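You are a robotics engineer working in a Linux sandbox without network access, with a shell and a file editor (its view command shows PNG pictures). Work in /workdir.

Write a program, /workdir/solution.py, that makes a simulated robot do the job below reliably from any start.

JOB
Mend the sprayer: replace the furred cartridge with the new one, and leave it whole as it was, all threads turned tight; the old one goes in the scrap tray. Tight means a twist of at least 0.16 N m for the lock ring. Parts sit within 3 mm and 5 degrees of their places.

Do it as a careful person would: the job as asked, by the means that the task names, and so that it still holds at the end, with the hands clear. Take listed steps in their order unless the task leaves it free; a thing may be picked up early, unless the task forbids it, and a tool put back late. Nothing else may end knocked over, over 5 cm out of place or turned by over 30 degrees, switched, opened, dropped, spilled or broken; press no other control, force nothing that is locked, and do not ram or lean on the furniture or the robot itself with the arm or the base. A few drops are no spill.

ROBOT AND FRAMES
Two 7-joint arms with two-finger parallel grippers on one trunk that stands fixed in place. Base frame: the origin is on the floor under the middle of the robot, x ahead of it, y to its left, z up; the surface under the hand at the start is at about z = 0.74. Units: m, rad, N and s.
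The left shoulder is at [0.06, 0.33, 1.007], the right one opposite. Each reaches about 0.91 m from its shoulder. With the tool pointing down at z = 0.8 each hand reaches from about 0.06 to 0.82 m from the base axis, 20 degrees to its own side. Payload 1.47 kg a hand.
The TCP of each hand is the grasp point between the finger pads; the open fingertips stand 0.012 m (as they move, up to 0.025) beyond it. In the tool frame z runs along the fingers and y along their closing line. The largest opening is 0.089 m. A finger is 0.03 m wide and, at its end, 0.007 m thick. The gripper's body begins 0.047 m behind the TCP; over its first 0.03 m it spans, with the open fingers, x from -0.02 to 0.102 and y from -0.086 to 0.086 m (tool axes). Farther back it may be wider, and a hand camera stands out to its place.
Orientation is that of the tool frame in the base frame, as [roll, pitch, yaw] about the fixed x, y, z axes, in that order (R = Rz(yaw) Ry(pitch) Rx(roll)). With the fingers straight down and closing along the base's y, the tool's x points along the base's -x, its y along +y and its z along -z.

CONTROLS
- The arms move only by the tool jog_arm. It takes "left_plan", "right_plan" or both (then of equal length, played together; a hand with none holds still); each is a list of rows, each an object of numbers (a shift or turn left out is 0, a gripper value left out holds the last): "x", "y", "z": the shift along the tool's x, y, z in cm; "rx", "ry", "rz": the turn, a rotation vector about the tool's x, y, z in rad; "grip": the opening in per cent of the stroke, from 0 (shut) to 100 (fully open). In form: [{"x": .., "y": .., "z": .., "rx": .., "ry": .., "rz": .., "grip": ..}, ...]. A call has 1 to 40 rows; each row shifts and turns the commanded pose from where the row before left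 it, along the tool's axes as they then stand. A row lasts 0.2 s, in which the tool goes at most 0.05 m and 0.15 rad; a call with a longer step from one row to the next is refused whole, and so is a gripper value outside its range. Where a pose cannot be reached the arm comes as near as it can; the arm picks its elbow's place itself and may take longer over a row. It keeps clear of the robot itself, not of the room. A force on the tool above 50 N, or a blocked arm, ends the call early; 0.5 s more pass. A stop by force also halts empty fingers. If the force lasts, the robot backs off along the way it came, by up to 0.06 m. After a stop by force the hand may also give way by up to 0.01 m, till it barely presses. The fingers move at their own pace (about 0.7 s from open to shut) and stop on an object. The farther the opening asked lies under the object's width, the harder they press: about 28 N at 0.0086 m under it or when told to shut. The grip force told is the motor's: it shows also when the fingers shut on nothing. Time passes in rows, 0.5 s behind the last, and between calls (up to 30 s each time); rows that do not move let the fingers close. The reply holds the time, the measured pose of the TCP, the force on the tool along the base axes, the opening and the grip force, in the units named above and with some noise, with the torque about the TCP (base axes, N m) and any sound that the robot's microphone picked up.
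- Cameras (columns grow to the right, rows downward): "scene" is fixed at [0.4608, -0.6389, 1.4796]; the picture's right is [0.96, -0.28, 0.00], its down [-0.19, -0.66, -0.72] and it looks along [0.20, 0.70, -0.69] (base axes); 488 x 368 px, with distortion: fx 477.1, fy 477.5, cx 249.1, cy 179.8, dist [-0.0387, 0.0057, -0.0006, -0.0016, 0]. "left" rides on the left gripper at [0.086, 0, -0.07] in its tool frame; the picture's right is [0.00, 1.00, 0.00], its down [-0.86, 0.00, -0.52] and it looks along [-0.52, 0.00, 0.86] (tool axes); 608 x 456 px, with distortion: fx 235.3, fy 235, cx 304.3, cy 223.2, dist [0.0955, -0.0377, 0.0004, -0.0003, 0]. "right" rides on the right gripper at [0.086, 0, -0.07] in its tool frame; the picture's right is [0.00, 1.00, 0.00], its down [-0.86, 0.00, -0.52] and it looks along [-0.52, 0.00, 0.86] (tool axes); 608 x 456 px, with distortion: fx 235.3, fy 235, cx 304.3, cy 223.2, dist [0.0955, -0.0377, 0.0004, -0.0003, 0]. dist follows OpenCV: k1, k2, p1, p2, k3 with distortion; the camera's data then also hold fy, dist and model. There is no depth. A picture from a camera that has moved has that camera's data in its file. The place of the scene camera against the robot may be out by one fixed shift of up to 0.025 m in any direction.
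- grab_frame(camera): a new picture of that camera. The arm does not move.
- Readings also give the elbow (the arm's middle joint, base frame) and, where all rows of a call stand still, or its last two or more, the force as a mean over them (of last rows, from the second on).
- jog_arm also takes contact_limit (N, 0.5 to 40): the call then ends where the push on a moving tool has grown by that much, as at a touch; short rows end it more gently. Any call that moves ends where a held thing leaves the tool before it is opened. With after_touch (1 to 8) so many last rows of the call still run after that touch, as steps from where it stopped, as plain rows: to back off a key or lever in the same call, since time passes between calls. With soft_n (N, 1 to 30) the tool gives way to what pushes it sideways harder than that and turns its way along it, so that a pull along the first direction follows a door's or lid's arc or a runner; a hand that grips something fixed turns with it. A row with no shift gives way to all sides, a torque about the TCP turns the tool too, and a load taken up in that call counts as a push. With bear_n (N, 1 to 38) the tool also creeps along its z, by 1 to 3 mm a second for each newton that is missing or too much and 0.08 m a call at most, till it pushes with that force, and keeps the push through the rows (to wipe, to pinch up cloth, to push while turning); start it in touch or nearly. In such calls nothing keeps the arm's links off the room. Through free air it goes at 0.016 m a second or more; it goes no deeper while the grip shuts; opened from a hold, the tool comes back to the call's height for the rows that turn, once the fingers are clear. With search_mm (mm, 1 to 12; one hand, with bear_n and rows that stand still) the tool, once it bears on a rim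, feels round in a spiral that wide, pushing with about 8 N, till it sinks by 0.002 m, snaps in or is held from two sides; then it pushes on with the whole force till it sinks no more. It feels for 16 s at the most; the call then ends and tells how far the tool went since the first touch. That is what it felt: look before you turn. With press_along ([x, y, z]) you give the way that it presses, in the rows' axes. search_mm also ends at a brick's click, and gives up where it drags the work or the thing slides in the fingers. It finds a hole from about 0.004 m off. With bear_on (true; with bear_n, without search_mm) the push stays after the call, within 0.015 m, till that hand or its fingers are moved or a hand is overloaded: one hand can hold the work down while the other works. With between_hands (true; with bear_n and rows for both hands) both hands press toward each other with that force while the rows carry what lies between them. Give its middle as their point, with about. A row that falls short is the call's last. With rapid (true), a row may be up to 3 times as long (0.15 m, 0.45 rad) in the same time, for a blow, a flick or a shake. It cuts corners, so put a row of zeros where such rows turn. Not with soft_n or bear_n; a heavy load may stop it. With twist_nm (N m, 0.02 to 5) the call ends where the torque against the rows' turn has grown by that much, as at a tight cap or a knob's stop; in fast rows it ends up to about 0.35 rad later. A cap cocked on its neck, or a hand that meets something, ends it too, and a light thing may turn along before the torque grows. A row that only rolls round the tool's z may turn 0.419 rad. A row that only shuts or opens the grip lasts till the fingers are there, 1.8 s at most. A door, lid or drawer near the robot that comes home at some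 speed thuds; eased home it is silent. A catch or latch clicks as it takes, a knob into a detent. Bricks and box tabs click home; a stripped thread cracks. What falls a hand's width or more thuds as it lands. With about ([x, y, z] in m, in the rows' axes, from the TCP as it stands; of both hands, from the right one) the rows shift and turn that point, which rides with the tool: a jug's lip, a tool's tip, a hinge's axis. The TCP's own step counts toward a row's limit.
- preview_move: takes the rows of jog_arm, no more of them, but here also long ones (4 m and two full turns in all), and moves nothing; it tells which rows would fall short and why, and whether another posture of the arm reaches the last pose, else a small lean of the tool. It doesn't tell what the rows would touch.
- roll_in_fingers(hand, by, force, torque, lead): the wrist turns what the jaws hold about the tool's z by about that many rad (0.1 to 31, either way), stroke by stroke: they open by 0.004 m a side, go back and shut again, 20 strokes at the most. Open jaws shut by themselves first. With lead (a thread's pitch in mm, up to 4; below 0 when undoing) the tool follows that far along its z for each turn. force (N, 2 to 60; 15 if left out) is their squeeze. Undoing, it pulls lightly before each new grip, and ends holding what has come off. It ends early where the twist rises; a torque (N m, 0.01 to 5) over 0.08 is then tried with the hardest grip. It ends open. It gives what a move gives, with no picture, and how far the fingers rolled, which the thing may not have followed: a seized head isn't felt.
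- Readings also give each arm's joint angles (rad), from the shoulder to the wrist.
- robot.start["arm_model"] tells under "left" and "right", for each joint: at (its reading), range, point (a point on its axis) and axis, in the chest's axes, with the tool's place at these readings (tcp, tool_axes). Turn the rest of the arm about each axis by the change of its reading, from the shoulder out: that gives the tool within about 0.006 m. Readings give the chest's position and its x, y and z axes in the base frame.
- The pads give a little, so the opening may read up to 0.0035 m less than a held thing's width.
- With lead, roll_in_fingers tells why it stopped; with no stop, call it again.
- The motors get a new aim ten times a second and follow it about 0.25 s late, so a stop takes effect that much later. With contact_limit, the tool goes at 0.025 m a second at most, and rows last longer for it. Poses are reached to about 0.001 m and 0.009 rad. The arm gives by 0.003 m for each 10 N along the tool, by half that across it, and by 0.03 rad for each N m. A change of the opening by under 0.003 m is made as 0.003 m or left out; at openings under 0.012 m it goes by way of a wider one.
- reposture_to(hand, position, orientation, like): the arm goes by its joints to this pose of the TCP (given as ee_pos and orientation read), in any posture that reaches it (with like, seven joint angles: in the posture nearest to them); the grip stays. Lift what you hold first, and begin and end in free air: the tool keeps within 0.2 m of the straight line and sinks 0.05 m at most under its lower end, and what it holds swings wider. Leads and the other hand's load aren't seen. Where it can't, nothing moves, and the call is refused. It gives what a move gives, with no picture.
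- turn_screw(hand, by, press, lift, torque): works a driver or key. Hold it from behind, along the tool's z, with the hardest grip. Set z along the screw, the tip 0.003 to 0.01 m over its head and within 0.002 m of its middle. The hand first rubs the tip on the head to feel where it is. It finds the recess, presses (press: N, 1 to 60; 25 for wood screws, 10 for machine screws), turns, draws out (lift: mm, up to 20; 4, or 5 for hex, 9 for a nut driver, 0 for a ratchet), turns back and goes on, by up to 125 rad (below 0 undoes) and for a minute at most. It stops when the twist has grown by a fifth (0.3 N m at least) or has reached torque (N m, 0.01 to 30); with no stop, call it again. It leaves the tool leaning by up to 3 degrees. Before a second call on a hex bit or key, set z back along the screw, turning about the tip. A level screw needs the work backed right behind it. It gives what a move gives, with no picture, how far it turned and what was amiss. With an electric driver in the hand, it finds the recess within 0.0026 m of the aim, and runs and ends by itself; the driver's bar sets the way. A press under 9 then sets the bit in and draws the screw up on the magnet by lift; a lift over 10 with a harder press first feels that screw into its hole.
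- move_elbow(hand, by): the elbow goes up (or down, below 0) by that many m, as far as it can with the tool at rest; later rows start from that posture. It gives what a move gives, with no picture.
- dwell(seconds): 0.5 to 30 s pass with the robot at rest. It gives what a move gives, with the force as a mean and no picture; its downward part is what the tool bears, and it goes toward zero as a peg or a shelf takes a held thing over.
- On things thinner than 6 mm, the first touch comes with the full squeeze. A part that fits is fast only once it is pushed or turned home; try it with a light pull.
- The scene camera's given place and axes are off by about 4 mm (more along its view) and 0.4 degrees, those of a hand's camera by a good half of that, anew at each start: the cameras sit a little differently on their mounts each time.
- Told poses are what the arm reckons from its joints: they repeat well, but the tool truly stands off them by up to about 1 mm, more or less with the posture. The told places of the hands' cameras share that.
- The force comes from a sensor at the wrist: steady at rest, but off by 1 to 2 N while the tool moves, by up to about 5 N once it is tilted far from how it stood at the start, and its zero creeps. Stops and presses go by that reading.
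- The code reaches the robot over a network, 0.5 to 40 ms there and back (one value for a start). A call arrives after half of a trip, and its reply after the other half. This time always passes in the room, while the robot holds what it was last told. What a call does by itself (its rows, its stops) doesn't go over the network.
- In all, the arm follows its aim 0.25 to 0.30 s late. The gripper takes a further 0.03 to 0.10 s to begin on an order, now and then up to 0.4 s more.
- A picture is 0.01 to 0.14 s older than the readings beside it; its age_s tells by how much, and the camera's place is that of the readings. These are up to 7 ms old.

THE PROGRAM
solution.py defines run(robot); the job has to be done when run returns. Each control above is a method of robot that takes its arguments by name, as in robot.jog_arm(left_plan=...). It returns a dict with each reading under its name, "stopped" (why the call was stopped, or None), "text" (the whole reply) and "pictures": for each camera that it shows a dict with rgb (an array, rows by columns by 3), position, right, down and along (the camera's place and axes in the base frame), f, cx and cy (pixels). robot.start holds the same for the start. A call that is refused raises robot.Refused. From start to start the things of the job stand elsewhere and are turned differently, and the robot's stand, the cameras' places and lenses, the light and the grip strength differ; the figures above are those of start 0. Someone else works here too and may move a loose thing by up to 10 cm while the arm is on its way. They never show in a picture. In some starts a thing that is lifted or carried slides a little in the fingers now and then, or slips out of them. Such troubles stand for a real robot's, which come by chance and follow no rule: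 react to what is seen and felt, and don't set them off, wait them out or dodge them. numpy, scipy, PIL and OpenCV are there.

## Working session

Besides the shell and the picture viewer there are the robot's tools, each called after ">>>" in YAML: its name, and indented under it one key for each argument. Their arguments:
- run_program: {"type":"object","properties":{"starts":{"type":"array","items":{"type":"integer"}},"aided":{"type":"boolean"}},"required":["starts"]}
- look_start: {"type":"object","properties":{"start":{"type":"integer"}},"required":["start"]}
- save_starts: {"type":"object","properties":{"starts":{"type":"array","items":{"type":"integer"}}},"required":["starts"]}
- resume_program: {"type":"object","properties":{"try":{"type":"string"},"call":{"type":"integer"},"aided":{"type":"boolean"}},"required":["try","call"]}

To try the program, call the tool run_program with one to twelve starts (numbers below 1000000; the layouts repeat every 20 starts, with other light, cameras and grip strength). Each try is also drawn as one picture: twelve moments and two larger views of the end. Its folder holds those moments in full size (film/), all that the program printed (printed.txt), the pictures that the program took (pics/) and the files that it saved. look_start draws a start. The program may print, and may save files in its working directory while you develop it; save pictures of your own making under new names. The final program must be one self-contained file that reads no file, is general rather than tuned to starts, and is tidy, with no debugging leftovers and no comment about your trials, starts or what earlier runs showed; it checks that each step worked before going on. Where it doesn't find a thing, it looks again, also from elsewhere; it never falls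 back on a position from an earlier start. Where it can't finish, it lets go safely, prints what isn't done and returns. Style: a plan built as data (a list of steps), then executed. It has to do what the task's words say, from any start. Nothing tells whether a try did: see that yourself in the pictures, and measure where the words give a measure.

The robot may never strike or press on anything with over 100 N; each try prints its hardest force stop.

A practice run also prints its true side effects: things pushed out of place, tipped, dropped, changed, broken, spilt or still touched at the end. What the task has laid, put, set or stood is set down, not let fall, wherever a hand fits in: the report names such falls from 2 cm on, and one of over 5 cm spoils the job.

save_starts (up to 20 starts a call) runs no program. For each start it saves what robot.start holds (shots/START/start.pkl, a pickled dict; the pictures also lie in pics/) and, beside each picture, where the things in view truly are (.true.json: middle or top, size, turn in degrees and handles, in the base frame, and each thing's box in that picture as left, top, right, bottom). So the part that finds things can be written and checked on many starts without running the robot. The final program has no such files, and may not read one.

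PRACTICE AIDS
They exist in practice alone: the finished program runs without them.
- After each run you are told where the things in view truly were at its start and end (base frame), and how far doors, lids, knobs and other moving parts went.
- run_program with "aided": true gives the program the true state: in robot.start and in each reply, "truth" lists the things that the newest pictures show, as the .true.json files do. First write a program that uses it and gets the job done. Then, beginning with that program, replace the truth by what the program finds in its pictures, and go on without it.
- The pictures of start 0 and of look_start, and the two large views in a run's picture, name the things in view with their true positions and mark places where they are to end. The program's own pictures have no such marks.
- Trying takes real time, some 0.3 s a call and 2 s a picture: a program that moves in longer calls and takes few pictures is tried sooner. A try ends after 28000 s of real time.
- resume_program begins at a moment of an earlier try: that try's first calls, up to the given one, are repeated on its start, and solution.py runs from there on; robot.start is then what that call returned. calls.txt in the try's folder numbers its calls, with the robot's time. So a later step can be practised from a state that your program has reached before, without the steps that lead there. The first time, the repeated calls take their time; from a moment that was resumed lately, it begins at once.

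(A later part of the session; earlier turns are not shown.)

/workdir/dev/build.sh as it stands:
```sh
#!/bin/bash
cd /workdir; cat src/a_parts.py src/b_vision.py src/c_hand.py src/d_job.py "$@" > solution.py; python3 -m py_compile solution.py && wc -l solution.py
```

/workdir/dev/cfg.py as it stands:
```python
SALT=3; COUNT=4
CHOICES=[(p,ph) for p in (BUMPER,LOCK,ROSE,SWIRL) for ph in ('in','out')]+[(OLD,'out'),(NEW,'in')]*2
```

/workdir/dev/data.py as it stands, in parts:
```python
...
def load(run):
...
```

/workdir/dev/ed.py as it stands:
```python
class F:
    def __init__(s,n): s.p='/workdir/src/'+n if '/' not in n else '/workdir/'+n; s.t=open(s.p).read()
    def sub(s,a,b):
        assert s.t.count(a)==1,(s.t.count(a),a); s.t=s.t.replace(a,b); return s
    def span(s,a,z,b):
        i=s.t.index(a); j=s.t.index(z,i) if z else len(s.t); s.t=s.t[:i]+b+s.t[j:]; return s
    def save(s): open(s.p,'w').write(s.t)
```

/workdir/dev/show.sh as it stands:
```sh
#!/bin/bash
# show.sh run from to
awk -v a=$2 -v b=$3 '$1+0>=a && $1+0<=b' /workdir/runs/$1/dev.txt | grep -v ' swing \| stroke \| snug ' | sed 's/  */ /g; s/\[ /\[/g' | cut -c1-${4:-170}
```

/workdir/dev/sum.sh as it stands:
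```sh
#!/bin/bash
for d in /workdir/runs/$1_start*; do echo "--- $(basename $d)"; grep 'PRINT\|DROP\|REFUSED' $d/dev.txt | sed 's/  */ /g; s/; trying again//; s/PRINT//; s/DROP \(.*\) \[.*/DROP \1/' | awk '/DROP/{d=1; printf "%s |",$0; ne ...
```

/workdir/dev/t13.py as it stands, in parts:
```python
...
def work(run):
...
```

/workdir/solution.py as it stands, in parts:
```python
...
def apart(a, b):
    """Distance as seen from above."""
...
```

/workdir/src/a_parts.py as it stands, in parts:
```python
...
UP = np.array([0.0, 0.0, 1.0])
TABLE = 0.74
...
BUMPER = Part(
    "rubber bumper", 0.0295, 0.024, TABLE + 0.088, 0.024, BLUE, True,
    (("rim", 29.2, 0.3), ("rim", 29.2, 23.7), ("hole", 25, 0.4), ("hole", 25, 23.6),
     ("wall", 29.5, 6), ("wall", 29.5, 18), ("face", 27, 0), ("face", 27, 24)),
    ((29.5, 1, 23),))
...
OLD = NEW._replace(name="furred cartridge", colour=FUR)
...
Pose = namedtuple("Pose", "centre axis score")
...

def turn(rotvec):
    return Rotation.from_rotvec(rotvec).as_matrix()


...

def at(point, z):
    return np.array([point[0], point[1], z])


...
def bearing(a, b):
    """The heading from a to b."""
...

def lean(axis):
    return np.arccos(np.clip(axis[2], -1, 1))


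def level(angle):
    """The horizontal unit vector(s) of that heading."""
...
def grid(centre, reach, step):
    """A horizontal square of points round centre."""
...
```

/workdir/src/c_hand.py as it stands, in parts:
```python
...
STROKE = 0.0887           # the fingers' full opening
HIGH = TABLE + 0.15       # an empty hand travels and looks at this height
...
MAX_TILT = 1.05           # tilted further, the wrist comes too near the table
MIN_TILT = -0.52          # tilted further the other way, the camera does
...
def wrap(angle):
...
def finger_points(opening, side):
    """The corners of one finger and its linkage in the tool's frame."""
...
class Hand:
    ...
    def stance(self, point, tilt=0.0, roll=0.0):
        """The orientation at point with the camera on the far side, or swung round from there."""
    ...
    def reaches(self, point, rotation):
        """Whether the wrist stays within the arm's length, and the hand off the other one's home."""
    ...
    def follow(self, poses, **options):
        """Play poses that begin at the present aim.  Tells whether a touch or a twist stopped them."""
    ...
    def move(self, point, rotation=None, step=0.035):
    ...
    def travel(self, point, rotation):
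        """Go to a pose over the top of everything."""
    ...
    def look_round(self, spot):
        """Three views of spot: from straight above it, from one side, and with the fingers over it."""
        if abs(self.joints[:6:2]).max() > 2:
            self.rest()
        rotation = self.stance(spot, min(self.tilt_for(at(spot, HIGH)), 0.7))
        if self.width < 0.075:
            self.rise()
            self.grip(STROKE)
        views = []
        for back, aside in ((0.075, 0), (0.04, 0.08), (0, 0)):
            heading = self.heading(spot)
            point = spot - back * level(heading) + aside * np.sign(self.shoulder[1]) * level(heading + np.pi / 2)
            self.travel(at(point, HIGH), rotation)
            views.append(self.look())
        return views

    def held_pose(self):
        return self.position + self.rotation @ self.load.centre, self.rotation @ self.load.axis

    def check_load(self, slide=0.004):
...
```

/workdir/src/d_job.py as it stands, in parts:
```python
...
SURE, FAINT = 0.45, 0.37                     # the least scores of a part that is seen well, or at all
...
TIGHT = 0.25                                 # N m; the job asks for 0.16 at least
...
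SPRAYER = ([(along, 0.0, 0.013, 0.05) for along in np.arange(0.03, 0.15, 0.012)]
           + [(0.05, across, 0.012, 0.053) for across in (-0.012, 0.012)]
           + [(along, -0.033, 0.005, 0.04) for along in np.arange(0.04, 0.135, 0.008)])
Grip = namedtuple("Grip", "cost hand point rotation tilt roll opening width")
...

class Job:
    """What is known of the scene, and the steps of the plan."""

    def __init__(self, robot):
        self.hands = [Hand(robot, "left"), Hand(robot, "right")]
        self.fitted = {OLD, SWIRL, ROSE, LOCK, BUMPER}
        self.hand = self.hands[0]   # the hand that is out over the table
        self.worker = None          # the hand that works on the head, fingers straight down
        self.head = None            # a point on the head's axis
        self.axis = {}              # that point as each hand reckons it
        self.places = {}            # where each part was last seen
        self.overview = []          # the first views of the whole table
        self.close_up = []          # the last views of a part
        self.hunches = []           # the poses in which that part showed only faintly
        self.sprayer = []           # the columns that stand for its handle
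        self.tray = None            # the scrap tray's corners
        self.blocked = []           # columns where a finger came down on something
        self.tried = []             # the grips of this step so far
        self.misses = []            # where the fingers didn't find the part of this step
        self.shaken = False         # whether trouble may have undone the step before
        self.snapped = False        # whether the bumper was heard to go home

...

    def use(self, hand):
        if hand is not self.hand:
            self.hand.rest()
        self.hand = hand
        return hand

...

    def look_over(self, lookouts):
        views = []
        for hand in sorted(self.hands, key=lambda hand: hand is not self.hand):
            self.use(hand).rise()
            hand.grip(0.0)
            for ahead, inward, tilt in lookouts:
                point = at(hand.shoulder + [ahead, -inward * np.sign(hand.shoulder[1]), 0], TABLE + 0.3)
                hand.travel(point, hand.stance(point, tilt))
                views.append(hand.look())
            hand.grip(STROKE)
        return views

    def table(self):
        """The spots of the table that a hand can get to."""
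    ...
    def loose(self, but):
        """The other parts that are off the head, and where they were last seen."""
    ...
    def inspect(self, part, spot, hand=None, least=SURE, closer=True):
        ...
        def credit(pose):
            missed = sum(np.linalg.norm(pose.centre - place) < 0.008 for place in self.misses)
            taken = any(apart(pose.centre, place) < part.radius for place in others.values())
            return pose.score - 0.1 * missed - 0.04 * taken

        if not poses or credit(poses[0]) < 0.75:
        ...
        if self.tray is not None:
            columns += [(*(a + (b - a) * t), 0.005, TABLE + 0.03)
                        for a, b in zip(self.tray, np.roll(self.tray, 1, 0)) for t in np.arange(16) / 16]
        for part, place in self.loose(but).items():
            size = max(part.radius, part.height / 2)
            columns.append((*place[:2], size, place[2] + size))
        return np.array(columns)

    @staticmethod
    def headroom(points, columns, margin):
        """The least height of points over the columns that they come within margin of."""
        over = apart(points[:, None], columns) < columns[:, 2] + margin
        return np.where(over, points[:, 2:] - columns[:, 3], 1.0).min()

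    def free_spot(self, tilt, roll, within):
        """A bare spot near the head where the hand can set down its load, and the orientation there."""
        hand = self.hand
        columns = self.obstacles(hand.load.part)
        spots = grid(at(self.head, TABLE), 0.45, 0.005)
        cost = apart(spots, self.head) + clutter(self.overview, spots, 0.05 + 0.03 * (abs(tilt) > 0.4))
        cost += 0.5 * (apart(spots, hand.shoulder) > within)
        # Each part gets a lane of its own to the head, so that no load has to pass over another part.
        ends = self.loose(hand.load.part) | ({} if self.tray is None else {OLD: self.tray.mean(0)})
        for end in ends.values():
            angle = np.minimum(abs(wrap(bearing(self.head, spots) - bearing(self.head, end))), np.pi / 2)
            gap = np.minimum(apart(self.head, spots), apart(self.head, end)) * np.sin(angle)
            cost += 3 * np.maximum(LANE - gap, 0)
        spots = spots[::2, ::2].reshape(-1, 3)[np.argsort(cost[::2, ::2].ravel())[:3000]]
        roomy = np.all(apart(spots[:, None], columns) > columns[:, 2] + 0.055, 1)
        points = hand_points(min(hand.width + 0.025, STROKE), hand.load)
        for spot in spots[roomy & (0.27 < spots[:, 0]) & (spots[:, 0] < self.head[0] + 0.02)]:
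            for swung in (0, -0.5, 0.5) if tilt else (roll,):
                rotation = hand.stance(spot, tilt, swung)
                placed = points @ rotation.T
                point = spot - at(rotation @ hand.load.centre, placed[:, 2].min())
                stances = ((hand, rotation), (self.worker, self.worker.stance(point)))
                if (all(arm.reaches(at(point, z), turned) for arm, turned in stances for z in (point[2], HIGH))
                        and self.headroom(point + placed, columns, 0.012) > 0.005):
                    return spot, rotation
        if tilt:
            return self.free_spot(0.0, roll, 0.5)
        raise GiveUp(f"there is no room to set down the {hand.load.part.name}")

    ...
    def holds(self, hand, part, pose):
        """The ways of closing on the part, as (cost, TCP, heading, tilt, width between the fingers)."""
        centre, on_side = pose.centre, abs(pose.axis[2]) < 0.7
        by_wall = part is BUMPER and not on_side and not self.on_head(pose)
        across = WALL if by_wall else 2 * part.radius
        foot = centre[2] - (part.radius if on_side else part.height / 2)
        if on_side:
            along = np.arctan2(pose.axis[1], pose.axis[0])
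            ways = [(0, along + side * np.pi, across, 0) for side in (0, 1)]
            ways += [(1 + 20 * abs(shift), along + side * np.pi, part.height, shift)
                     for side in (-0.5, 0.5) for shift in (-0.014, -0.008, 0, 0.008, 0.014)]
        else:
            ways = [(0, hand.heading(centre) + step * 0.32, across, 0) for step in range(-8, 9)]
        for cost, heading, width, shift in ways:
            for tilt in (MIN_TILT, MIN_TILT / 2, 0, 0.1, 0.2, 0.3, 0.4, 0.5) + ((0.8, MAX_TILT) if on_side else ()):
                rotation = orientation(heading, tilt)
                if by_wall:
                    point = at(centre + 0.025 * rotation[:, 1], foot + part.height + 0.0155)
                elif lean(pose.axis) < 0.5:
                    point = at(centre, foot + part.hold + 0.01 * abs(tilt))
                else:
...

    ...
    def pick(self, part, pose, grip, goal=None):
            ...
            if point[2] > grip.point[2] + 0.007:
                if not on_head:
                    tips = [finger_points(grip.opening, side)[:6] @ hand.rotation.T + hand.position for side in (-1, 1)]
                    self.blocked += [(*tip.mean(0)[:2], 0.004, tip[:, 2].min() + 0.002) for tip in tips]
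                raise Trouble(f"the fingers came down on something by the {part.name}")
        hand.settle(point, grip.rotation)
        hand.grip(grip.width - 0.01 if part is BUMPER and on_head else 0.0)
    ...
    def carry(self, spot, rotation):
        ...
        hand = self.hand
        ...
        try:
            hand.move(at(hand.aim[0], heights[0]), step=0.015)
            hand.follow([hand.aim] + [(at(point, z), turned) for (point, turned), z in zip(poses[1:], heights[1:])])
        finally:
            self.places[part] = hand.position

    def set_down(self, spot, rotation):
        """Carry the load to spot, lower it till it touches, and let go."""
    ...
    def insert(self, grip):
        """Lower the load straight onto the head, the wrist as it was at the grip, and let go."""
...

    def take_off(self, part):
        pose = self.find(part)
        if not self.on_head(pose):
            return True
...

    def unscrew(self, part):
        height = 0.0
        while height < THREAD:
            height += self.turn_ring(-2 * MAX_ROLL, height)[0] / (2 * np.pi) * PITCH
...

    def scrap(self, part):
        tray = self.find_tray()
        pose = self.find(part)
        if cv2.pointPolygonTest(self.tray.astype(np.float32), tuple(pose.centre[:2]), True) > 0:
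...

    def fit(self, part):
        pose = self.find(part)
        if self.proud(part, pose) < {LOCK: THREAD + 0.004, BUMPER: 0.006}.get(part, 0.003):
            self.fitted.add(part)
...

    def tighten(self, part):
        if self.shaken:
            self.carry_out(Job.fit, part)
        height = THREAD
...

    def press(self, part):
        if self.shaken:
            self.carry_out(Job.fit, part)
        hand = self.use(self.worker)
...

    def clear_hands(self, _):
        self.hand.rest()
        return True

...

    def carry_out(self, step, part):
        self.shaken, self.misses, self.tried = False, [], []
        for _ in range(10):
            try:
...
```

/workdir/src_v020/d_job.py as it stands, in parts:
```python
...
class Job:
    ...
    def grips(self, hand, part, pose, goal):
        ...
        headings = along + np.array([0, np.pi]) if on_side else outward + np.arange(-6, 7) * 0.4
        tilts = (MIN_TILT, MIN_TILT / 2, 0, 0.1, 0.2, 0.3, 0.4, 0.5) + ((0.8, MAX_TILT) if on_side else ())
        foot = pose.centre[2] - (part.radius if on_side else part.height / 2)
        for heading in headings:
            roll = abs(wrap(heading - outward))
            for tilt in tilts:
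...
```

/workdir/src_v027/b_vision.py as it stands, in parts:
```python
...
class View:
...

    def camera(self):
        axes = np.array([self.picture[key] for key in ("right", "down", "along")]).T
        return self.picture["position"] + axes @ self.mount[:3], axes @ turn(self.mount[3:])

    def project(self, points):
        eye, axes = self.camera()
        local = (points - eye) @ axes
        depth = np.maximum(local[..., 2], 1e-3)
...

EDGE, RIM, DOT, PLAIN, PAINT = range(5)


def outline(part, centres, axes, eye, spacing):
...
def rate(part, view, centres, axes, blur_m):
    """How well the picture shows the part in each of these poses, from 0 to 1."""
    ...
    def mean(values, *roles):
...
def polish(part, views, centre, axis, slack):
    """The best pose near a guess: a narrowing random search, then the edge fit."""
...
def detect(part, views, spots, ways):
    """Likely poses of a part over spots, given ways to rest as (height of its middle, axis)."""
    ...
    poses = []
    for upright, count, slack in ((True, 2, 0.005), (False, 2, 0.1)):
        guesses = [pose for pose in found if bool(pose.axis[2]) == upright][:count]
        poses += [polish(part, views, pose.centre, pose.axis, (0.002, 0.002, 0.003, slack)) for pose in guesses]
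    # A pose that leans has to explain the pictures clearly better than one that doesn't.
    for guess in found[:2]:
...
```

>>> run_program:
  starts: [4,9,19,1,3,6,13,15]
  aided: true

```text
start 4: the program ran to its end; ended at 836 s after 520 calls; force stops 0; side effects: none; picture: runs/030_start4/film.png
truly, at the start (base frame, m): new cartridge middle [0.54, 0.255, 0.764], turned -71.0 degrees; spray rose middle [0.57, 0.13, 0.84], turned -90.0 degrees; lock ring middle [0.57, 0.13, 0.827], turned -90.0 degrees; rubber bumper middle [0.57, 0.13, 0.84], turned -90.0 degrees; spray scrap top [0.59, -0.11, 0.744], turned -90.0 degrees; white parts tray middle [0.576, 0.352, 0.746], turned -71.0 degrees; scrap tray middle [0.59, -0.11, 0.755], turned -90.0 degrees
truly, at the end (base frame, m): spray rose middle [0.57, 0.13, 0.84], turned -89.0 degrees; lock ring middle [0.57, 0.13, 0.827], turned 28.0 degrees; rubber bumper middle [0.57, 0.13, 0.84], turned -85.0 degrees; furred cartridge middle [0.591, -0.11, 0.764], turned -108.0 degrees; spray scrap top [0.59, -0.11, 0.744], turned -90.0 degrees; white parts tray middle [0.576, 0.352, 0.746], turned -71.0 degrees
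The sprayer is mended.

start 9: the program ran to its end; ended at 1206 s after 753 calls; force stops 0; side effects: none; picture: runs/030_start9/film.png
truly, at the start (base frame, m): new cartridge middle [0.545, 0.18, 0.764], turned -90.0 degrees; spray rose middle [0.57, -0.02, 0.84], turned -90.0 degrees; lock ring middle [0.57, -0.02, 0.827], turned -90.0 degrees; rubber bumper middle [0.57, -0.02, 0.84], turned -90.0 degrees; spray scrap top [0.59, -0.26, 0.744], turned -90.0 degrees; scrap tray middle [0.59, -0.26, 0.755], turned -90.0 degrees; white parts tray middle [0.61, 0.26, 0.746], turned -90.0 degrees
truly, at the end (base frame, m): spray rose middle [0.571, -0.02, 0.84], turned -140.0 degrees; lock ring middle [0.57, -0.02, 0.827], turned -160.0 degrees; rubber bumper middle [0.57, -0.02, 0.84], turned -87.0 degrees; furred cartridge middle [0.59, -0.258, 0.764], turned -113.0 degrees; spray scrap top [0.59, -0.26, 0.744], turned -90.0 degrees; scrap tray middle [0.59, -0.26, 0.755], turned -90.0 degrees; white parts tray middle [0.61, 0.26, 0.746], turned -90.0 degrees
The sprayer is mended.

start 19: the program ran to its end; ended at 873 s after 554 calls; force stops 0; side effects: none; picture: runs/030_start19/film.png
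truly, at the start (base frame, m): new cartridge middle [0.471, 0.226, 0.764], turned -79.0 degrees; spray rose middle [0.57, 0.13, 0.84], turned -90.0 degrees; lock ring middle [0.57, 0.13, 0.827], turned -90.0 degrees; rubber bumper middle [0.57, 0.13, 0.84], turned -90.0 degrees; spray scrap top [0.59, -0.11, 0.744], turned -90.0 degrees; white parts tray middle [0.521, 0.317, 0.746], turned -79.0 degrees; scrap tray middle [0.59, -0.11, 0.755], turned -90.0 degrees
truly, at the end (base frame, m): spray rose middle [0.57, 0.13, 0.84], turned -90.0 degrees; lock ring middle [0.57, 0.13, 0.827], turned 24.0 degrees; rubber bumper middle [0.57, 0.13, 0.84], turned -87.0 degrees; furred cartridge middle [0.592, -0.104, 0.753], turned 81.0 degrees; spray scrap top [0.59, -0.11, 0.744], turned -90.0 degrees; white parts tray middle [0.521, 0.317, 0.746], turned -79.0 degrees
The sprayer is mended.

start 1: the program ran to its end; ended at 1215 s after 657 calls; force stops 0; side effects: none; picture: runs/030_start1/film.png
truly, at the start (base frame, m): new cartridge middle [0.5, 0.196, 0.764], turned -78.0 degrees; spray rose middle [0.62, 0.03, 0.84], turned -90.0 degrees; lock ring middle [0.62, 0.03, 0.827], turned -90.0 degrees; rubber bumper middle [0.62, 0.03, 0.84], turned -90.0 degrees; spray scrap top [0.64, -0.21, 0.744], turned -90.0 degrees; white parts tray middle [0.548, 0.287, 0.746], turned -78.0 degrees; scrap tray middle [0.64, -0.21, 0.755], turned -90.0 degrees
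truly, at the end (base frame, m): new cartridge middle [0.62, 0.03, 0.818], turned -87.0 degrees; swirl ring middle [0.619, 0.03, 0.829], turned -87.0 degrees; spray rose middle [0.613, -0.167, 0.761], turned 157.0 degrees; lock ring middle [0.581, -0.062, 0.767], turned -70.0 degrees; rubber bumper middle [0.51, -0.05, 0.752], turned -102.0 degrees; furred cartridge middle [0.634, -0.21, 0.764], turned -110.0 degrees; spray scrap top [0.634, -0.211, 0.744], turned -87.0 degrees; white parts tray middle [0.548, 0.287, 0.746], turned -78.0 degrees; scrap tray middle [0.634, -0.211, 0.755], turned -87.0 degrees
Stopped: too many tries.  Not done: fit the spray rose; fit the lock ring; tighten the loc

start 3: the program ran to its end; ended at 853 s after 532 calls; force stops 0; side effects: none; picture: runs/030_start3/film.png
truly, at the start (base frame, m): new cartridge middle [0.52, 0.203, 0.764], turned -84.0 degrees; spray rose middle [0.62, 0.08, 0.84], turned -90.0 degrees; lock ring middle [0.62, 0.08, 0.827], turned -90.0 degrees; rubber bumper middle [0.62, 0.08, 0.84], turned -90.0 degrees; spray scrap top [0.64, -0.16, 0.744], turned -90.0 degrees; scrap tray middle [0.64, -0.16, 0.755], turned -90.0 degrees; white parts tray middle [0.577, 0.289, 0.746], turned -84.0 degrees
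truly, at the end (base frame, m): spray rose middle [0.62, 0.08, 0.84], turned -94.0 degrees; lock ring middle [0.62, 0.08, 0.827], turned 19.0 degrees; rubber bumper middle [0.62, 0.08, 0.84], turned -84.0 degrees; furred cartridge middle [0.638, -0.162, 0.764], turned -110.0 degrees; spray scrap top [0.64, -0.16, 0.744], turned -90.0 degrees; white parts tray middle [0.549, 0.3, 0.746], turned -73.0 degrees
The sprayer is mended.

start 6: the program ran to its end; ended at 860 s after 489 calls; force stops 0; side effects: none; picture: runs/030_start6/film.png
truly, at the start (base frame, m): new cartridge middle [0.549, 0.204, 0.764], turned -109.0 degrees; spray rose middle [0.62, 0.03, 0.84], turned -90.0 degrees; lock ring middle [0.62, 0.03, 0.827], turned -90.0 degrees; rubber bumper middle [0.62, 0.03, 0.84], turned -90.0 degrees; spray scrap top [0.64, -0.21, 0.744], turned -90.0 degrees; white parts tray middle [0.637, 0.258, 0.746], turned -109.0 degrees
truly, at the end (base frame, m): new cartridge middle [0.553, 0.206, 0.764], turned -111.0 degrees; swirl ring middle [0.44, -0.01, 0.75], turned -104.0 degrees; spray rose middle [0.48, 0.06, 0.75], turned -95.0 degrees; lock ring middle [0.561, 0.209, 0.762], turned -156.0 degrees; rubber bumper middle [0.52, -0.06, 0.752], turned -102.0 degrees; furred cartridge middle [0.639, -0.209, 0.764], turned -111.0 degrees; spray scrap top [0.64, -0.21, 0.744], turned -90.0 degrees; white parts tray middle [0.637, 0.258, 0.746], turned -109.0 degrees; scrap tray middle [0.64, -0.21, 0.755], turned -90.0 degrees
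Stopped: too many tries.  Not done: fit the new cartridge; fit the swirl ring; fit the spr

start 13: the program ran to its end; ended at 765 s after 471 calls; force stops 0; side effects: none; picture: runs/030_start13/film.png
truly, at the start (base frame, m): new cartridge middle [0.514, 0.242, 0.764], turned -112.0 degrees; spray rose middle [0.62, 0.03, 0.84], turned -90.0 degrees; lock ring middle [0.62, 0.03, 0.827], turned -90.0 degrees; rubber bumper middle [0.62, 0.03, 0.84], turned -90.0 degrees; spray scrap top [0.64, -0.21, 0.744], turned -90.0 degrees; scrap tray middle [0.64, -0.21, 0.755], turned -90.0 degrees; white parts tray middle [0.605, 0.291, 0.746], turned -112.0 degrees
truly, at the end (base frame, m): new cartridge middle [0.62, 0.03, 0.818], turned -129.0 degrees; swirl ring middle [0.414, 0.37, 0.761], turned -101.0 degrees; spray rose middle [0.414, 0.37, 0.75], turned -127.0 degrees; lock ring middle [0.49, 0.079, 0.758], turned -164.0 degrees; rubber bumper middle [0.52, -0.05, 0.752], turned -101.0 degrees; furred cartridge middle [0.64, -0.21, 0.764], turned -112.0 degrees; spray scrap top [0.64, -0.21, 0.744], turned -90.0 degrees; white parts tray middle [0.605, 0.291, 0.746], turned -112.0 degrees; scrap tray middle [0.64, -0.21, 0.755], turned -90.0 degrees
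Stopped: too many tries.  Not done: fit the swirl ring; fit the spray rose; fit the lock r

start 15: the program ran to its end; ended at 991 s after 624 calls; force stops 0; side effects: none; picture: runs/030_start15/film.png
truly, at the start (base frame, m): new cartridge middle [0.445, 0.202, 0.764], turned -103.0 degrees; spray rose middle [0.57, 0.03, 0.84], turned -90.0 degrees; lock ring middle [0.57, 0.03, 0.827], turned -90.0 degrees; rubber bumper middle [0.57, 0.03, 0.84], turned -90.0 degrees; spray scrap top [0.59, -0.21, 0.744], turned -90.0 degrees; scrap tray middle [0.59, -0.21, 0.755], turned -90.0 degrees; white parts tray middle [0.526, 0.266, 0.746], turned -103.0 degrees
truly, at the end (base frame, m): spray rose middle [0.57, 0.03, 0.84], turned -89.0 degrees; lock ring middle [0.57, 0.03, 0.827], turned 29.0 degrees; rubber bumper middle [0.57, 0.03, 0.84], turned -88.0 degrees; furred cartridge middle [0.589, -0.208, 0.764], turned -112.0 degrees; spray scrap top [0.59, -0.21, 0.744], turned -90.0 degrees; white parts tray middle [0.526, 0.266, 0.746], turned -103.0 degrees; scrap tray middle [0.59, -0.21, 0.755], turned -90.0 degrees
The sprayer is mended.
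```

```bash
cd /workdir && dev/sum.sh 030 | cut -c1-900; dev/show.sh 030_start1 700 1000 170 | head -30
```

```text
--- 030_start1
 235.7 DROP lock ring onto rubber bumper | 332.4 DROP spray rose onto lock ring | 662.8  the fingers came down on something by the spray rose | 690.3  the fingers came down on something by the spray rose | 716.1  the fingers came down on something by the spray rose | 760.5  the fingers came down on something by the spray rose |1026.7  the fingers came down on something by the spray rose |1056.0  the fingers came down on something by the spray rose |1090.0  the fingers came down on something by the spray rose |1121.2  the fingers came down on something by the spray rose |1149.2  the fingers came down on something by the spray rose |1197.9  the fingers came down on something by the spray rose |1201.0  Stopped: too many tries. Not done: fit the spray rose; fit the lock ring; tighten the lock ring; fit t |
--- 030_start13
 293.5 DROP spray rose onto new cartridge | 555.1 DROP swirl ring onto spray rose | 597.4  the fingers missed the swirl ring | 642.5  the fingers missed the swirl ring | 691.1  the fingers missed the swirl ring | 734.1  the fingers missed the swirl ring | 755.8  Stopped: too many tries. Not done: fit the swirl ring; fit the spray rose; fit the lock ring; tighten  |
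--- 030_start15
 442.7 DROP new cartridge onto spray rose | 683.4 DROP spray rose onto rubber bumper | 990.9  The sprayer is mended. |
--- 030_start19
 369.1 DROP furred cartridge onto lock ring | 502.5 DROP new cartridge onto spray rose | 872.9  The sprayer is mended. |
--- 030_start3
 327.8 DROP swirl ring onto new cartridge | 502.7  the fingers missed the swirl ring | 853.3  The sprayer is mended. |
--- 030_start4
 319.3 DROP swirl ring onto rubber bumper | 602.8 DROP lock ring onto rubber bumper | 836.2  The sprayer is mended. |
--- 030_start6
 234.7 DROP lock ring onto new cartridge | 437.4  the fingers came down on something by the new cartridge | 575.7  the fingers came down on something by the new cartridge | 600.6  the fingers came down on something by the new cartridge | 627.4  the fingers came down on something by the new cartridge | 656.5  the fingers came down on something by the new cartridge | 683.8  the fingers came down on something by the new cartridge | 731.8  the fingers missed the new cartridge | 763.3  the fingers came down on something by the new cartridge | 790.4  the fingers came down on something by the new cartridge | 846.3  the fingers missed the new cartridge | 848.6  Stopped: too many tries. Not done: fit the new cartridge; fit the swirl ring; fit the spray rose; fit  |
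--- 030_start9
 234.6 DROP lock ring onto new cartridge | 524.2  the fingers missed the new cartridge | 708.4 DROP spray rose onto lock ring |1205.7  The sprayer is mended. |
 701.0 inspect 119 l spray rose [0.6648 0.0097] [0.6571 0.0105 0.7618] lean 91 score 0.48 err [36.1 175.5 -0.2] tilt 129
 701.0 pick l [0.6524 0.0106 0.777 ] cost 11.98 open 0.042 w 0.020 tilt 0.30 roll 0.47
 716.1 feel 6 short 36.3 True
 716.1 PRINT the fingers came down on something by the spray rose; trying again
 727.8 inspect 122 l spray rose [0.6571 0.0105] [0.6565 0.0099 0.7615] lean 90 score 0.49 err [35.5 174.9 -0.5] tilt 129
 727.8 pick r [0.6645 0.0095 0.7775] cost 11.48 open 0.030 w 0.020 tilt 0.00 roll -0.56
 746.6 inspect 125 r spray rose [0.6565 0.0099] [0.6579 0.0116 0.7619] lean 91 score 0.49 err [36.9 176.6 -0.1] tilt 129
 760.5 feel 6 short 37.1 True
 760.5 PRINT the fingers came down on something by the spray rose; trying again
 777.5 inspect 128 l spray rose [0.6579 0.0116] NONE (array([0.621, -0.165, 0.762]), 129)
 821.2 inspect 136 l spray rose [0.6581 0.0121] NONE (array([0.621, -0.165, 0.762]), 129)
 821.2 inspect 136 l spray rose [0.67 0.03] NONE (array([0.621, -0.165, 0.762]), 129)
 832.5 inspect 139 l spray rose [0.545 -0.05 ] NONE (array([0.621, -0.165, 0.762]), 129)
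 846.7 inspect 142 l spray rose [0.695 0.005] NONE (array([0.621, -0.165, 0.762]), 129)
 888.2 inspect 149 l spray rose [0.665 0.035] NONE (array([0.621, -0.165, 0.762]), 129)
 901.8 inspect 152 l spray rose [0.56 0.145] NONE (array([0.621, -0.165, 0.762]), 129)
 913.2 inspect 155 l spray rose [0.575 -0.2 ] NONE (array([0.621, -0.165, 0.762]), 129)
 922.9 inspect 158 l spray rose [0.63 -0.135] NONE (array([0.621, -0.165, 0.762]), 129)
 932.9 inspect 161 l spray rose [0.615 0.155] NONE (array([0.621, -0.165, 0.762]), 129)
 943.0 inspect 164 l spray rose [0.545 -0.05 ] NONE (array([0.621, -0.165, 0.762]), 129)
 958.5 inspect 167 l spray rose [0.5098 -0.0495] NONE (array([0.621, -0.165, 0.762]), 129)
 972.4 inspect 170 l spray rose [0.5802 -0.0681] NONE (array([0.621, -0.165, 0.762]), 129)
```

```bash
cd /workdir && python3 - <<'EOF'
import sys; sys.path.insert(0,'dev')
from ed import F
f=F('d_job.py')
f.sub('''            return pose.score - 0.1 * missed - 0.04 * taken
''','''            in_sprayer = headroom(pose.centre[None], np.array(self.sprayer), 0.008) < 0
            return pose.score - 0.1 * missed - 0.04 * taken - 0.2 * in_sprayer
''')
f.sub('''    @staticmethod
    def headroom(points, columns, margin):
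        """The least height of points over the columns that they come within margin of."""
        over = apart(points[:, None], columns) < columns[:, 2] + margin
        return np.where(over, points[:, 2:] - columns[:, 3], 1.0).min()

''','')
f.t=f.t.replace('self.headroom(','headroom(')
f.sub('''class Job:
''','''def headroom(points, columns, margin):
    """The least height of points over the columns that they come within margin of."""
    over = apart(points[:, None], columns) < columns[:, 2] + margin
    return np.where(over, points[:, 2:] - columns[:, 3], 1.0).min()


class Job:
''')
f.save()
EOF
dev/build.sh; awk 'length>110{print FNR": "$0}' solution.py
```

```text
1340 solution.py
207:         seen = {"end": facing | beyond, "rim": facing ^ beyond, "step": facing, "wall": facing}.get(kind, beyond)
297:     return Pose(middle, direction, np.mean([rate(part, view, middle[None], direction[None], 0) for view in views]))
334:         poses += [polish(part, views, pose.centre, pose.axis, (0.002, 0.002, 0.003, slack)) for pose in guesses]
480:         return next((tilt for tilt in np.arange(8) * 0.1 if self.reaches(point, self.stance(point, tilt))), np.inf)
556:             self.move(at(point, height), turn(UP * (np.clip(self.roll, -2.7, 2.7) - self.roll)) @ rotation, 0.025)
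570:             self.move(at(here - max(apart(here, self.shoulder) - 0.65, 0) * level(self.heading(here)), TABLE + 0.25))
599:                 pixels = np.vstack([pixels, [[pixels[-1, 0], len(view.clear)], [pixels[-3, 0], len(view.clear)]]])
615:             point = spot - back * level(heading) + aside * np.sign(self.shoulder[1]) * level(heading + np.pi / 2)
756:             poses += [pose for spots, ways in searches if spots.size for pose in detect(part, views, spots, ways)]
857:                 if (all(arm.reaches(at(point, z), turned) for arm, turned in stances for z in (point[2], HIGH))
880:             for tilt in (MIN_TILT, MIN_TILT / 2, 0, 0.1, 0.2, 0.3, 0.4, 0.5) + ((0.8, MAX_TILT) if on_side else ()):
906:         swept = np.outer(across, closing) + np.outer(np.linspace(-length, length, 19), np.cross(UP, closing))[:, None]
931:                 grip = Grip(cost + 0.5 * narrow, hand, point, rotation, tilt, roll, min(width + gap, STROKE), width)
960:                     tips = [finger_points(grip.opening, side)[:6] @ hand.rotation.T + hand.position for side in (-1, 1)]
996:             hand.follow([hand.aim] + [(at(point, z), turned) for (point, turned), z in zip(poses[1:], heights[1:])])
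1151:         self.sprayer = [(*(self.head + ahead * along + across * np.cross(UP, along))[:2], radius, TABLE + height)
1175:             poses = [detect(BUMPER, [view], grid(self.head, 0.018, 0.003), [(height, UP)])[0] for view in views]
1176:             seen = [(view, view.project(pose.centre + rim)) for view, pose in zip(views, poses) if pose.score > SURE]
1288:         for way in (self.recover, lambda: hand.load and self.set_down(hand.held_pose()[0], hand.aim[1]), hand.rest):
```

```bash
cd /workdir && python3 - <<'EOF'
import sys; sys.path.insert(0,'dev')
from ed import F
f=F('a_parts.py')
f.sub('''def turn(rotvec):
''','''def turn(rotvec):
    """The matrix of a rotation vector."""
''')
f.sub('''def at(point, z):
''','''def at(point, z):
    """The point over or under this one at height z."""
''')
f.sub('''def lean(axis):
''','''def lean(axis):
    """The angle between axis and the vertical."""
''')
f.save()

f=F('b_vision.py')
f.sub('''        seen = {"end": facing | beyond, "rim": facing ^ beyond, "step": facing, "wall": facing}.get(kind, beyond)
        role = {"rim": RIM, "dots": DOT, "plain": PLAIN, "wall": PAINT, "face": PAINT}.get(kind, EDGE)
        pieces.append(np.broadcast_arrays(angle, r, h, seen, role, False))
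''','''        seen = {"end": facing | beyond, "rim": facing ^ beyond, "step": facing, "wall": facing}
        pieces.append(np.broadcast_arrays(angle, r, h, seen.get(kind, beyond), ROLES.get(kind, EDGE), False))
''')
f.sub('''EDGE, RIM, DOT, PLAIN, PAINT = range(5)
''','''EDGE, RIM, DOT, PLAIN, PAINT = range(5)
ROLES = {"rim": RIM, "dots": DOT, "plain": PLAIN, "wall": PAINT, "face": PAINT}
''')
f.sub('''    return Pose(middle, direction, np.mean([rate(part, view, middle[None], direction[None], 0) for view in views]))
''','''    score = np.mean([rate(part, view, middle[None], direction[None], 0) for view in views])
    return Pose(middle, direction, score)
''')
f.sub('''    for upright, count, slack in ((True, 2, 0.005), (False, 2, 0.1)):
        guesses = [pose for pose in found if bool(pose.axis[2]) == upright][:count]
        poses += [polish(part, views, pose.centre, pose.axis, (0.002, 0.002, 0.003, slack)) for pose in guesses]
''','''    for upright, slack in ((True, 0.005), (False, 0.1)):
        for guess in [pose for pose in found if bool(pose.axis[2]) == upright][:2]:
            poses.append(polish(part, views, guess.centre, guess.axis, (0.002, 0.002, 0.003, slack)))
''')
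f.sub('''    def camera(self):
''','''    def camera(self):
        """The camera's place and axes."""
''')
f.sub('''    def project(self, points):
''','''    def project(self, points):
        """The pixels that show points."""
''')
f.save()

f=F('c_hand.py')
f.sub('''        return next((tilt for tilt in np.arange(8) * 0.1 if self.reaches(point, self.stance(point, tilt))), np.inf)
''','''        tilts = (tilt for tilt in np.arange(8) * 0.1 if self.reaches(point, self.stance(point, tilt)))
        return next(tilts, np.inf)
''')
f.sub('''            self.move(at(point, height), turn(UP * (np.clip(self.roll, -2.7, 2.7) - self.roll)) @ rotation, 0.025)
''','''            unwind = np.clip(self.roll, -2.7, 2.7) - self.roll
            self.move(at(point, height), turn(UP * unwind) @ rotation, 0.025)
''')
f.sub('''            self.move(at(here - max(apart(here, self.shoulder) - 0.65, 0) * level(self.heading(here)), TABLE + 0.25))
''','''            back = max(apart(here, self.shoulder) - 0.65, 0)
            self.move(at(here - back * level(self.heading(here)), TABLE + 0.25))
''')
f.sub('''                pixels = np.vstack([pixels, [[pixels[-1, 0], len(view.clear)], [pixels[-3, 0], len(view.clear)]]])
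                cv2.fillConvexPoly(view.clear, cv2.convexHull(pixels.astype(np.int32)), 0)
''','''                bottom = [(pixels[corner, 0], len(view.clear)) for corner in (-1, -3)]
                hull = cv2.convexHull(np.vstack([pixels, bottom]).astype(np.int32))
                cv2.fillConvexPoly(view.clear, hull, 0)
''')
f.sub('''        views = []
        for back, aside in ((0.075, 0), (0.04, 0.08), (0, 0)):
            heading = self.heading(spot)
            point = spot - back * level(heading) + aside * np.sign(self.shoulder[1]) * level(heading + np.pi / 2)
            self.travel(at(point, HIGH), rotation)
''','''        ahead = level(self.heading(spot))
        outward = np.sign(self.shoulder[1]) * np.cross(UP, ahead)
        views = []
        for back, aside in ((0.075, 0), (0.04, 0.08), (0, 0)):
            self.travel(at(spot - back * ahead + aside * outward, HIGH), rotation)
''')
f.sub('''    def held_pose(self):
''','''    def held_pose(self):
        """The middle and the axis of the load."""
''')
f.save()

f=F('d_job.py')
f.sub('''            poses += [pose for spots, ways in searches if spots.size for pose in detect(part, views, spots, ways)]
''','''            for spots, ways in searches:
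                poses += detect(part, views, spots, ways) if spots.size else []
''')
f.sub('''                stances = ((hand, rotation), (self.worker, self.worker.stance(point)))
                if (all(arm.reaches(at(point, z), turned) for arm, turned in stances for z in (point[2], HIGH))
                        and headroom(point + placed, columns, 0.012) > 0.005):
''','''                stances = ((hand, rotation), (self.worker, self.worker.stance(point)))
                ends = (point, at(point, HIGH))
                if (all(arm.reaches(end, turned) for arm, turned in stances for end in ends)
                        and headroom(point + placed, columns, 0.012) > 0.005):
''')
f.sub('''        ends = self.loose(hand.load.part) | ({} if self.tray is None else {OLD: self.tray.mean(0)})
        for end in ends.values():
            angle = np.minimum(abs(wrap(bearing(self.head, spots) - bearing(self.head, end))), np.pi / 2)
            gap = np.minimum(apart(self.head, spots), apart(self.head, end)) * np.sin(angle)
''','''        others = self.loose(hand.load.part) | ({} if self.tray is None else {OLD: self.tray.mean(0)})
        for place in others.values():
            angle = np.minimum(abs(wrap(bearing(self.head, spots) - bearing(self.head, place))), np.pi / 2)
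            gap = np.minimum(apart(self.head, spots), apart(self.head, place)) * np.sin(angle)
''')
f.sub('''        for cost, heading, width, shift in ways:
            for tilt in (MIN_TILT, MIN_TILT / 2, 0, 0.1, 0.2, 0.3, 0.4, 0.5) + ((0.8, MAX_TILT) if on_side else ()):
''','''        tilts = (MIN_TILT, MIN_TILT / 2, 0, 0.1, 0.2, 0.3, 0.4, 0.5) + ((0.8, MAX_TILT) if on_side else ())
        for cost, heading, width, shift in ways:
            for tilt in tilts:
''')
f.sub('''        swept = np.outer(across, closing) + np.outer(np.linspace(-length, length, 19), np.cross(UP, closing))[:, None]
''','''        along = np.linspace(-length, length, 19)
        swept = np.outer(across, closing) + np.outer(along, np.cross(UP, closing))[:, None]
''')
f.sub('''                grip = Grip(cost + 0.5 * narrow, hand, point, rotation, tilt, roll, min(width + gap, STROKE), width)
''','''                opening = min(width + gap, STROKE)
                grip = Grip(cost + 0.5 * narrow, hand, point, rotation, tilt, roll, opening, width)
''')
f.sub('''                if not on_head:
                    tips = [finger_points(grip.opening, side)[:6] @ hand.rotation.T + hand.position for side in (-1, 1)]
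                    self.blocked += [(*tip.mean(0)[:2], 0.004, tip[:, 2].min() + 0.002) for tip in tips]
''','''                if not on_head:
                    for side in (-1, 1):
                        tip = hand.position + finger_points(grip.opening, side)[:6] @ hand.rotation.T
                        self.blocked.append((*tip.mean(0)[:2], 0.004, tip[:, 2].min() + 0.002))
''')
f.sub('''        try:
            hand.move(at(hand.aim[0], heights[0]), step=0.015)
            hand.follow([hand.aim] + [(at(point, z), turned) for (point, turned), z in zip(poses[1:], heights[1:])])
''','''        path = [(at(point, z), turned) for (point, turned), z in zip(poses, heights)]
        try:
            hand.move(path[0][0], step=0.015)
            hand.follow([hand.aim] + path[1:])
''')
f.sub('''        self.sprayer = [(*(self.head + ahead * along + across * np.cross(UP, along))[:2], radius, TABLE + height)
                        for ahead, across, radius, height in SPRAYER]
''','''        aside = np.cross(UP, along)
        self.sprayer = [(*(self.head + ahead * along + across * aside)[:2], radius, TABLE + height)
                        for ahead, across, radius, height in SPRAYER]
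''')
f.sub('''            poses = [detect(BUMPER, [view], grid(self.head, 0.018, 0.003), [(height, UP)])[0] for view in views]
            seen = [(view, view.project(pose.centre + rim)) for view, pose in zip(views, poses) if pose.score > SURE]
''','''            seen = []
            for view in views:
                pose = detect(BUMPER, [view], grid(self.head, 0.018, 0.003), [(height, UP)])[0]
                if pose.score > SURE:
                    seen.append((view, view.project(pose.centre + rim)))
''')
f.sub('''        hand = self.hand
        for way in (self.recover, lambda: hand.load and self.set_down(hand.held_pose()[0], hand.aim[1]), hand.rest):
''','''        hand = self.hand

        def lower():
            if hand.load:
                self.set_down(hand.held_pose()[0], hand.aim[1])

        for way in (self.recover, lower, hand.rest):
''')
f.sub('''    def use(self, hand):
''','''    def use(self, hand):
        """Give the table over to this hand."""
''')
f.sub('''    def look_over(self, lookouts):
''','''    def look_over(self, lookouts):
        """Views of the table from high up, with each hand in turn."""
''')
f.sub('''    def take_off(self, part):
''','''    def take_off(self, part):
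        """Lift the part off the head and stand it on the table."""
''')
f.sub('''    def unscrew(self, part):
''','''    def unscrew(self, part):
        """Turn the lock ring back till it has risen by its thread's length."""
''')
f.sub('''    def scrap(self, part):
''','''    def scrap(self, part):
        """Stand the part in the scrap tray."""
''')
f.sub('''    def fit(self, part):
''','''    def fit(self, part):
        """Set the part on the head; one that lies, leans or sits askew is first stood on the table."""
''')
f.sub('''    def tighten(self, part):
''','''    def tighten(self, part):
        """Turn the lock ring down its thread, and on to the twist TIGHT."""
''')
f.sub('''    def press(self, part):
''','''    def press(self, part):
        """Push the bumper home with both fingertips."""
''')
f.sub('''    def clear_hands(self, _):
''','''    def clear_hands(self, _):
        """Take the hand away from the work."""
''')
f.sub('''    def carry_out(self, step, part):
''','''    def carry_out(self, step, part):
        """Repeat a step till it finds its aim met."""
''')
f.save()
EOF
dev/build.sh; awk 'length>110{print FNR": "$0}' solution.py; python3 dev/unused.py; sed -i 's/SALT=3; COUNT=4/SALT=11; COUNT=2/' dev/cfg.py; dev/build.sh dev/wrap.py dev/faults.py dev/cfg.py
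```

```text
1377 solution.py
1476 solution.py
```

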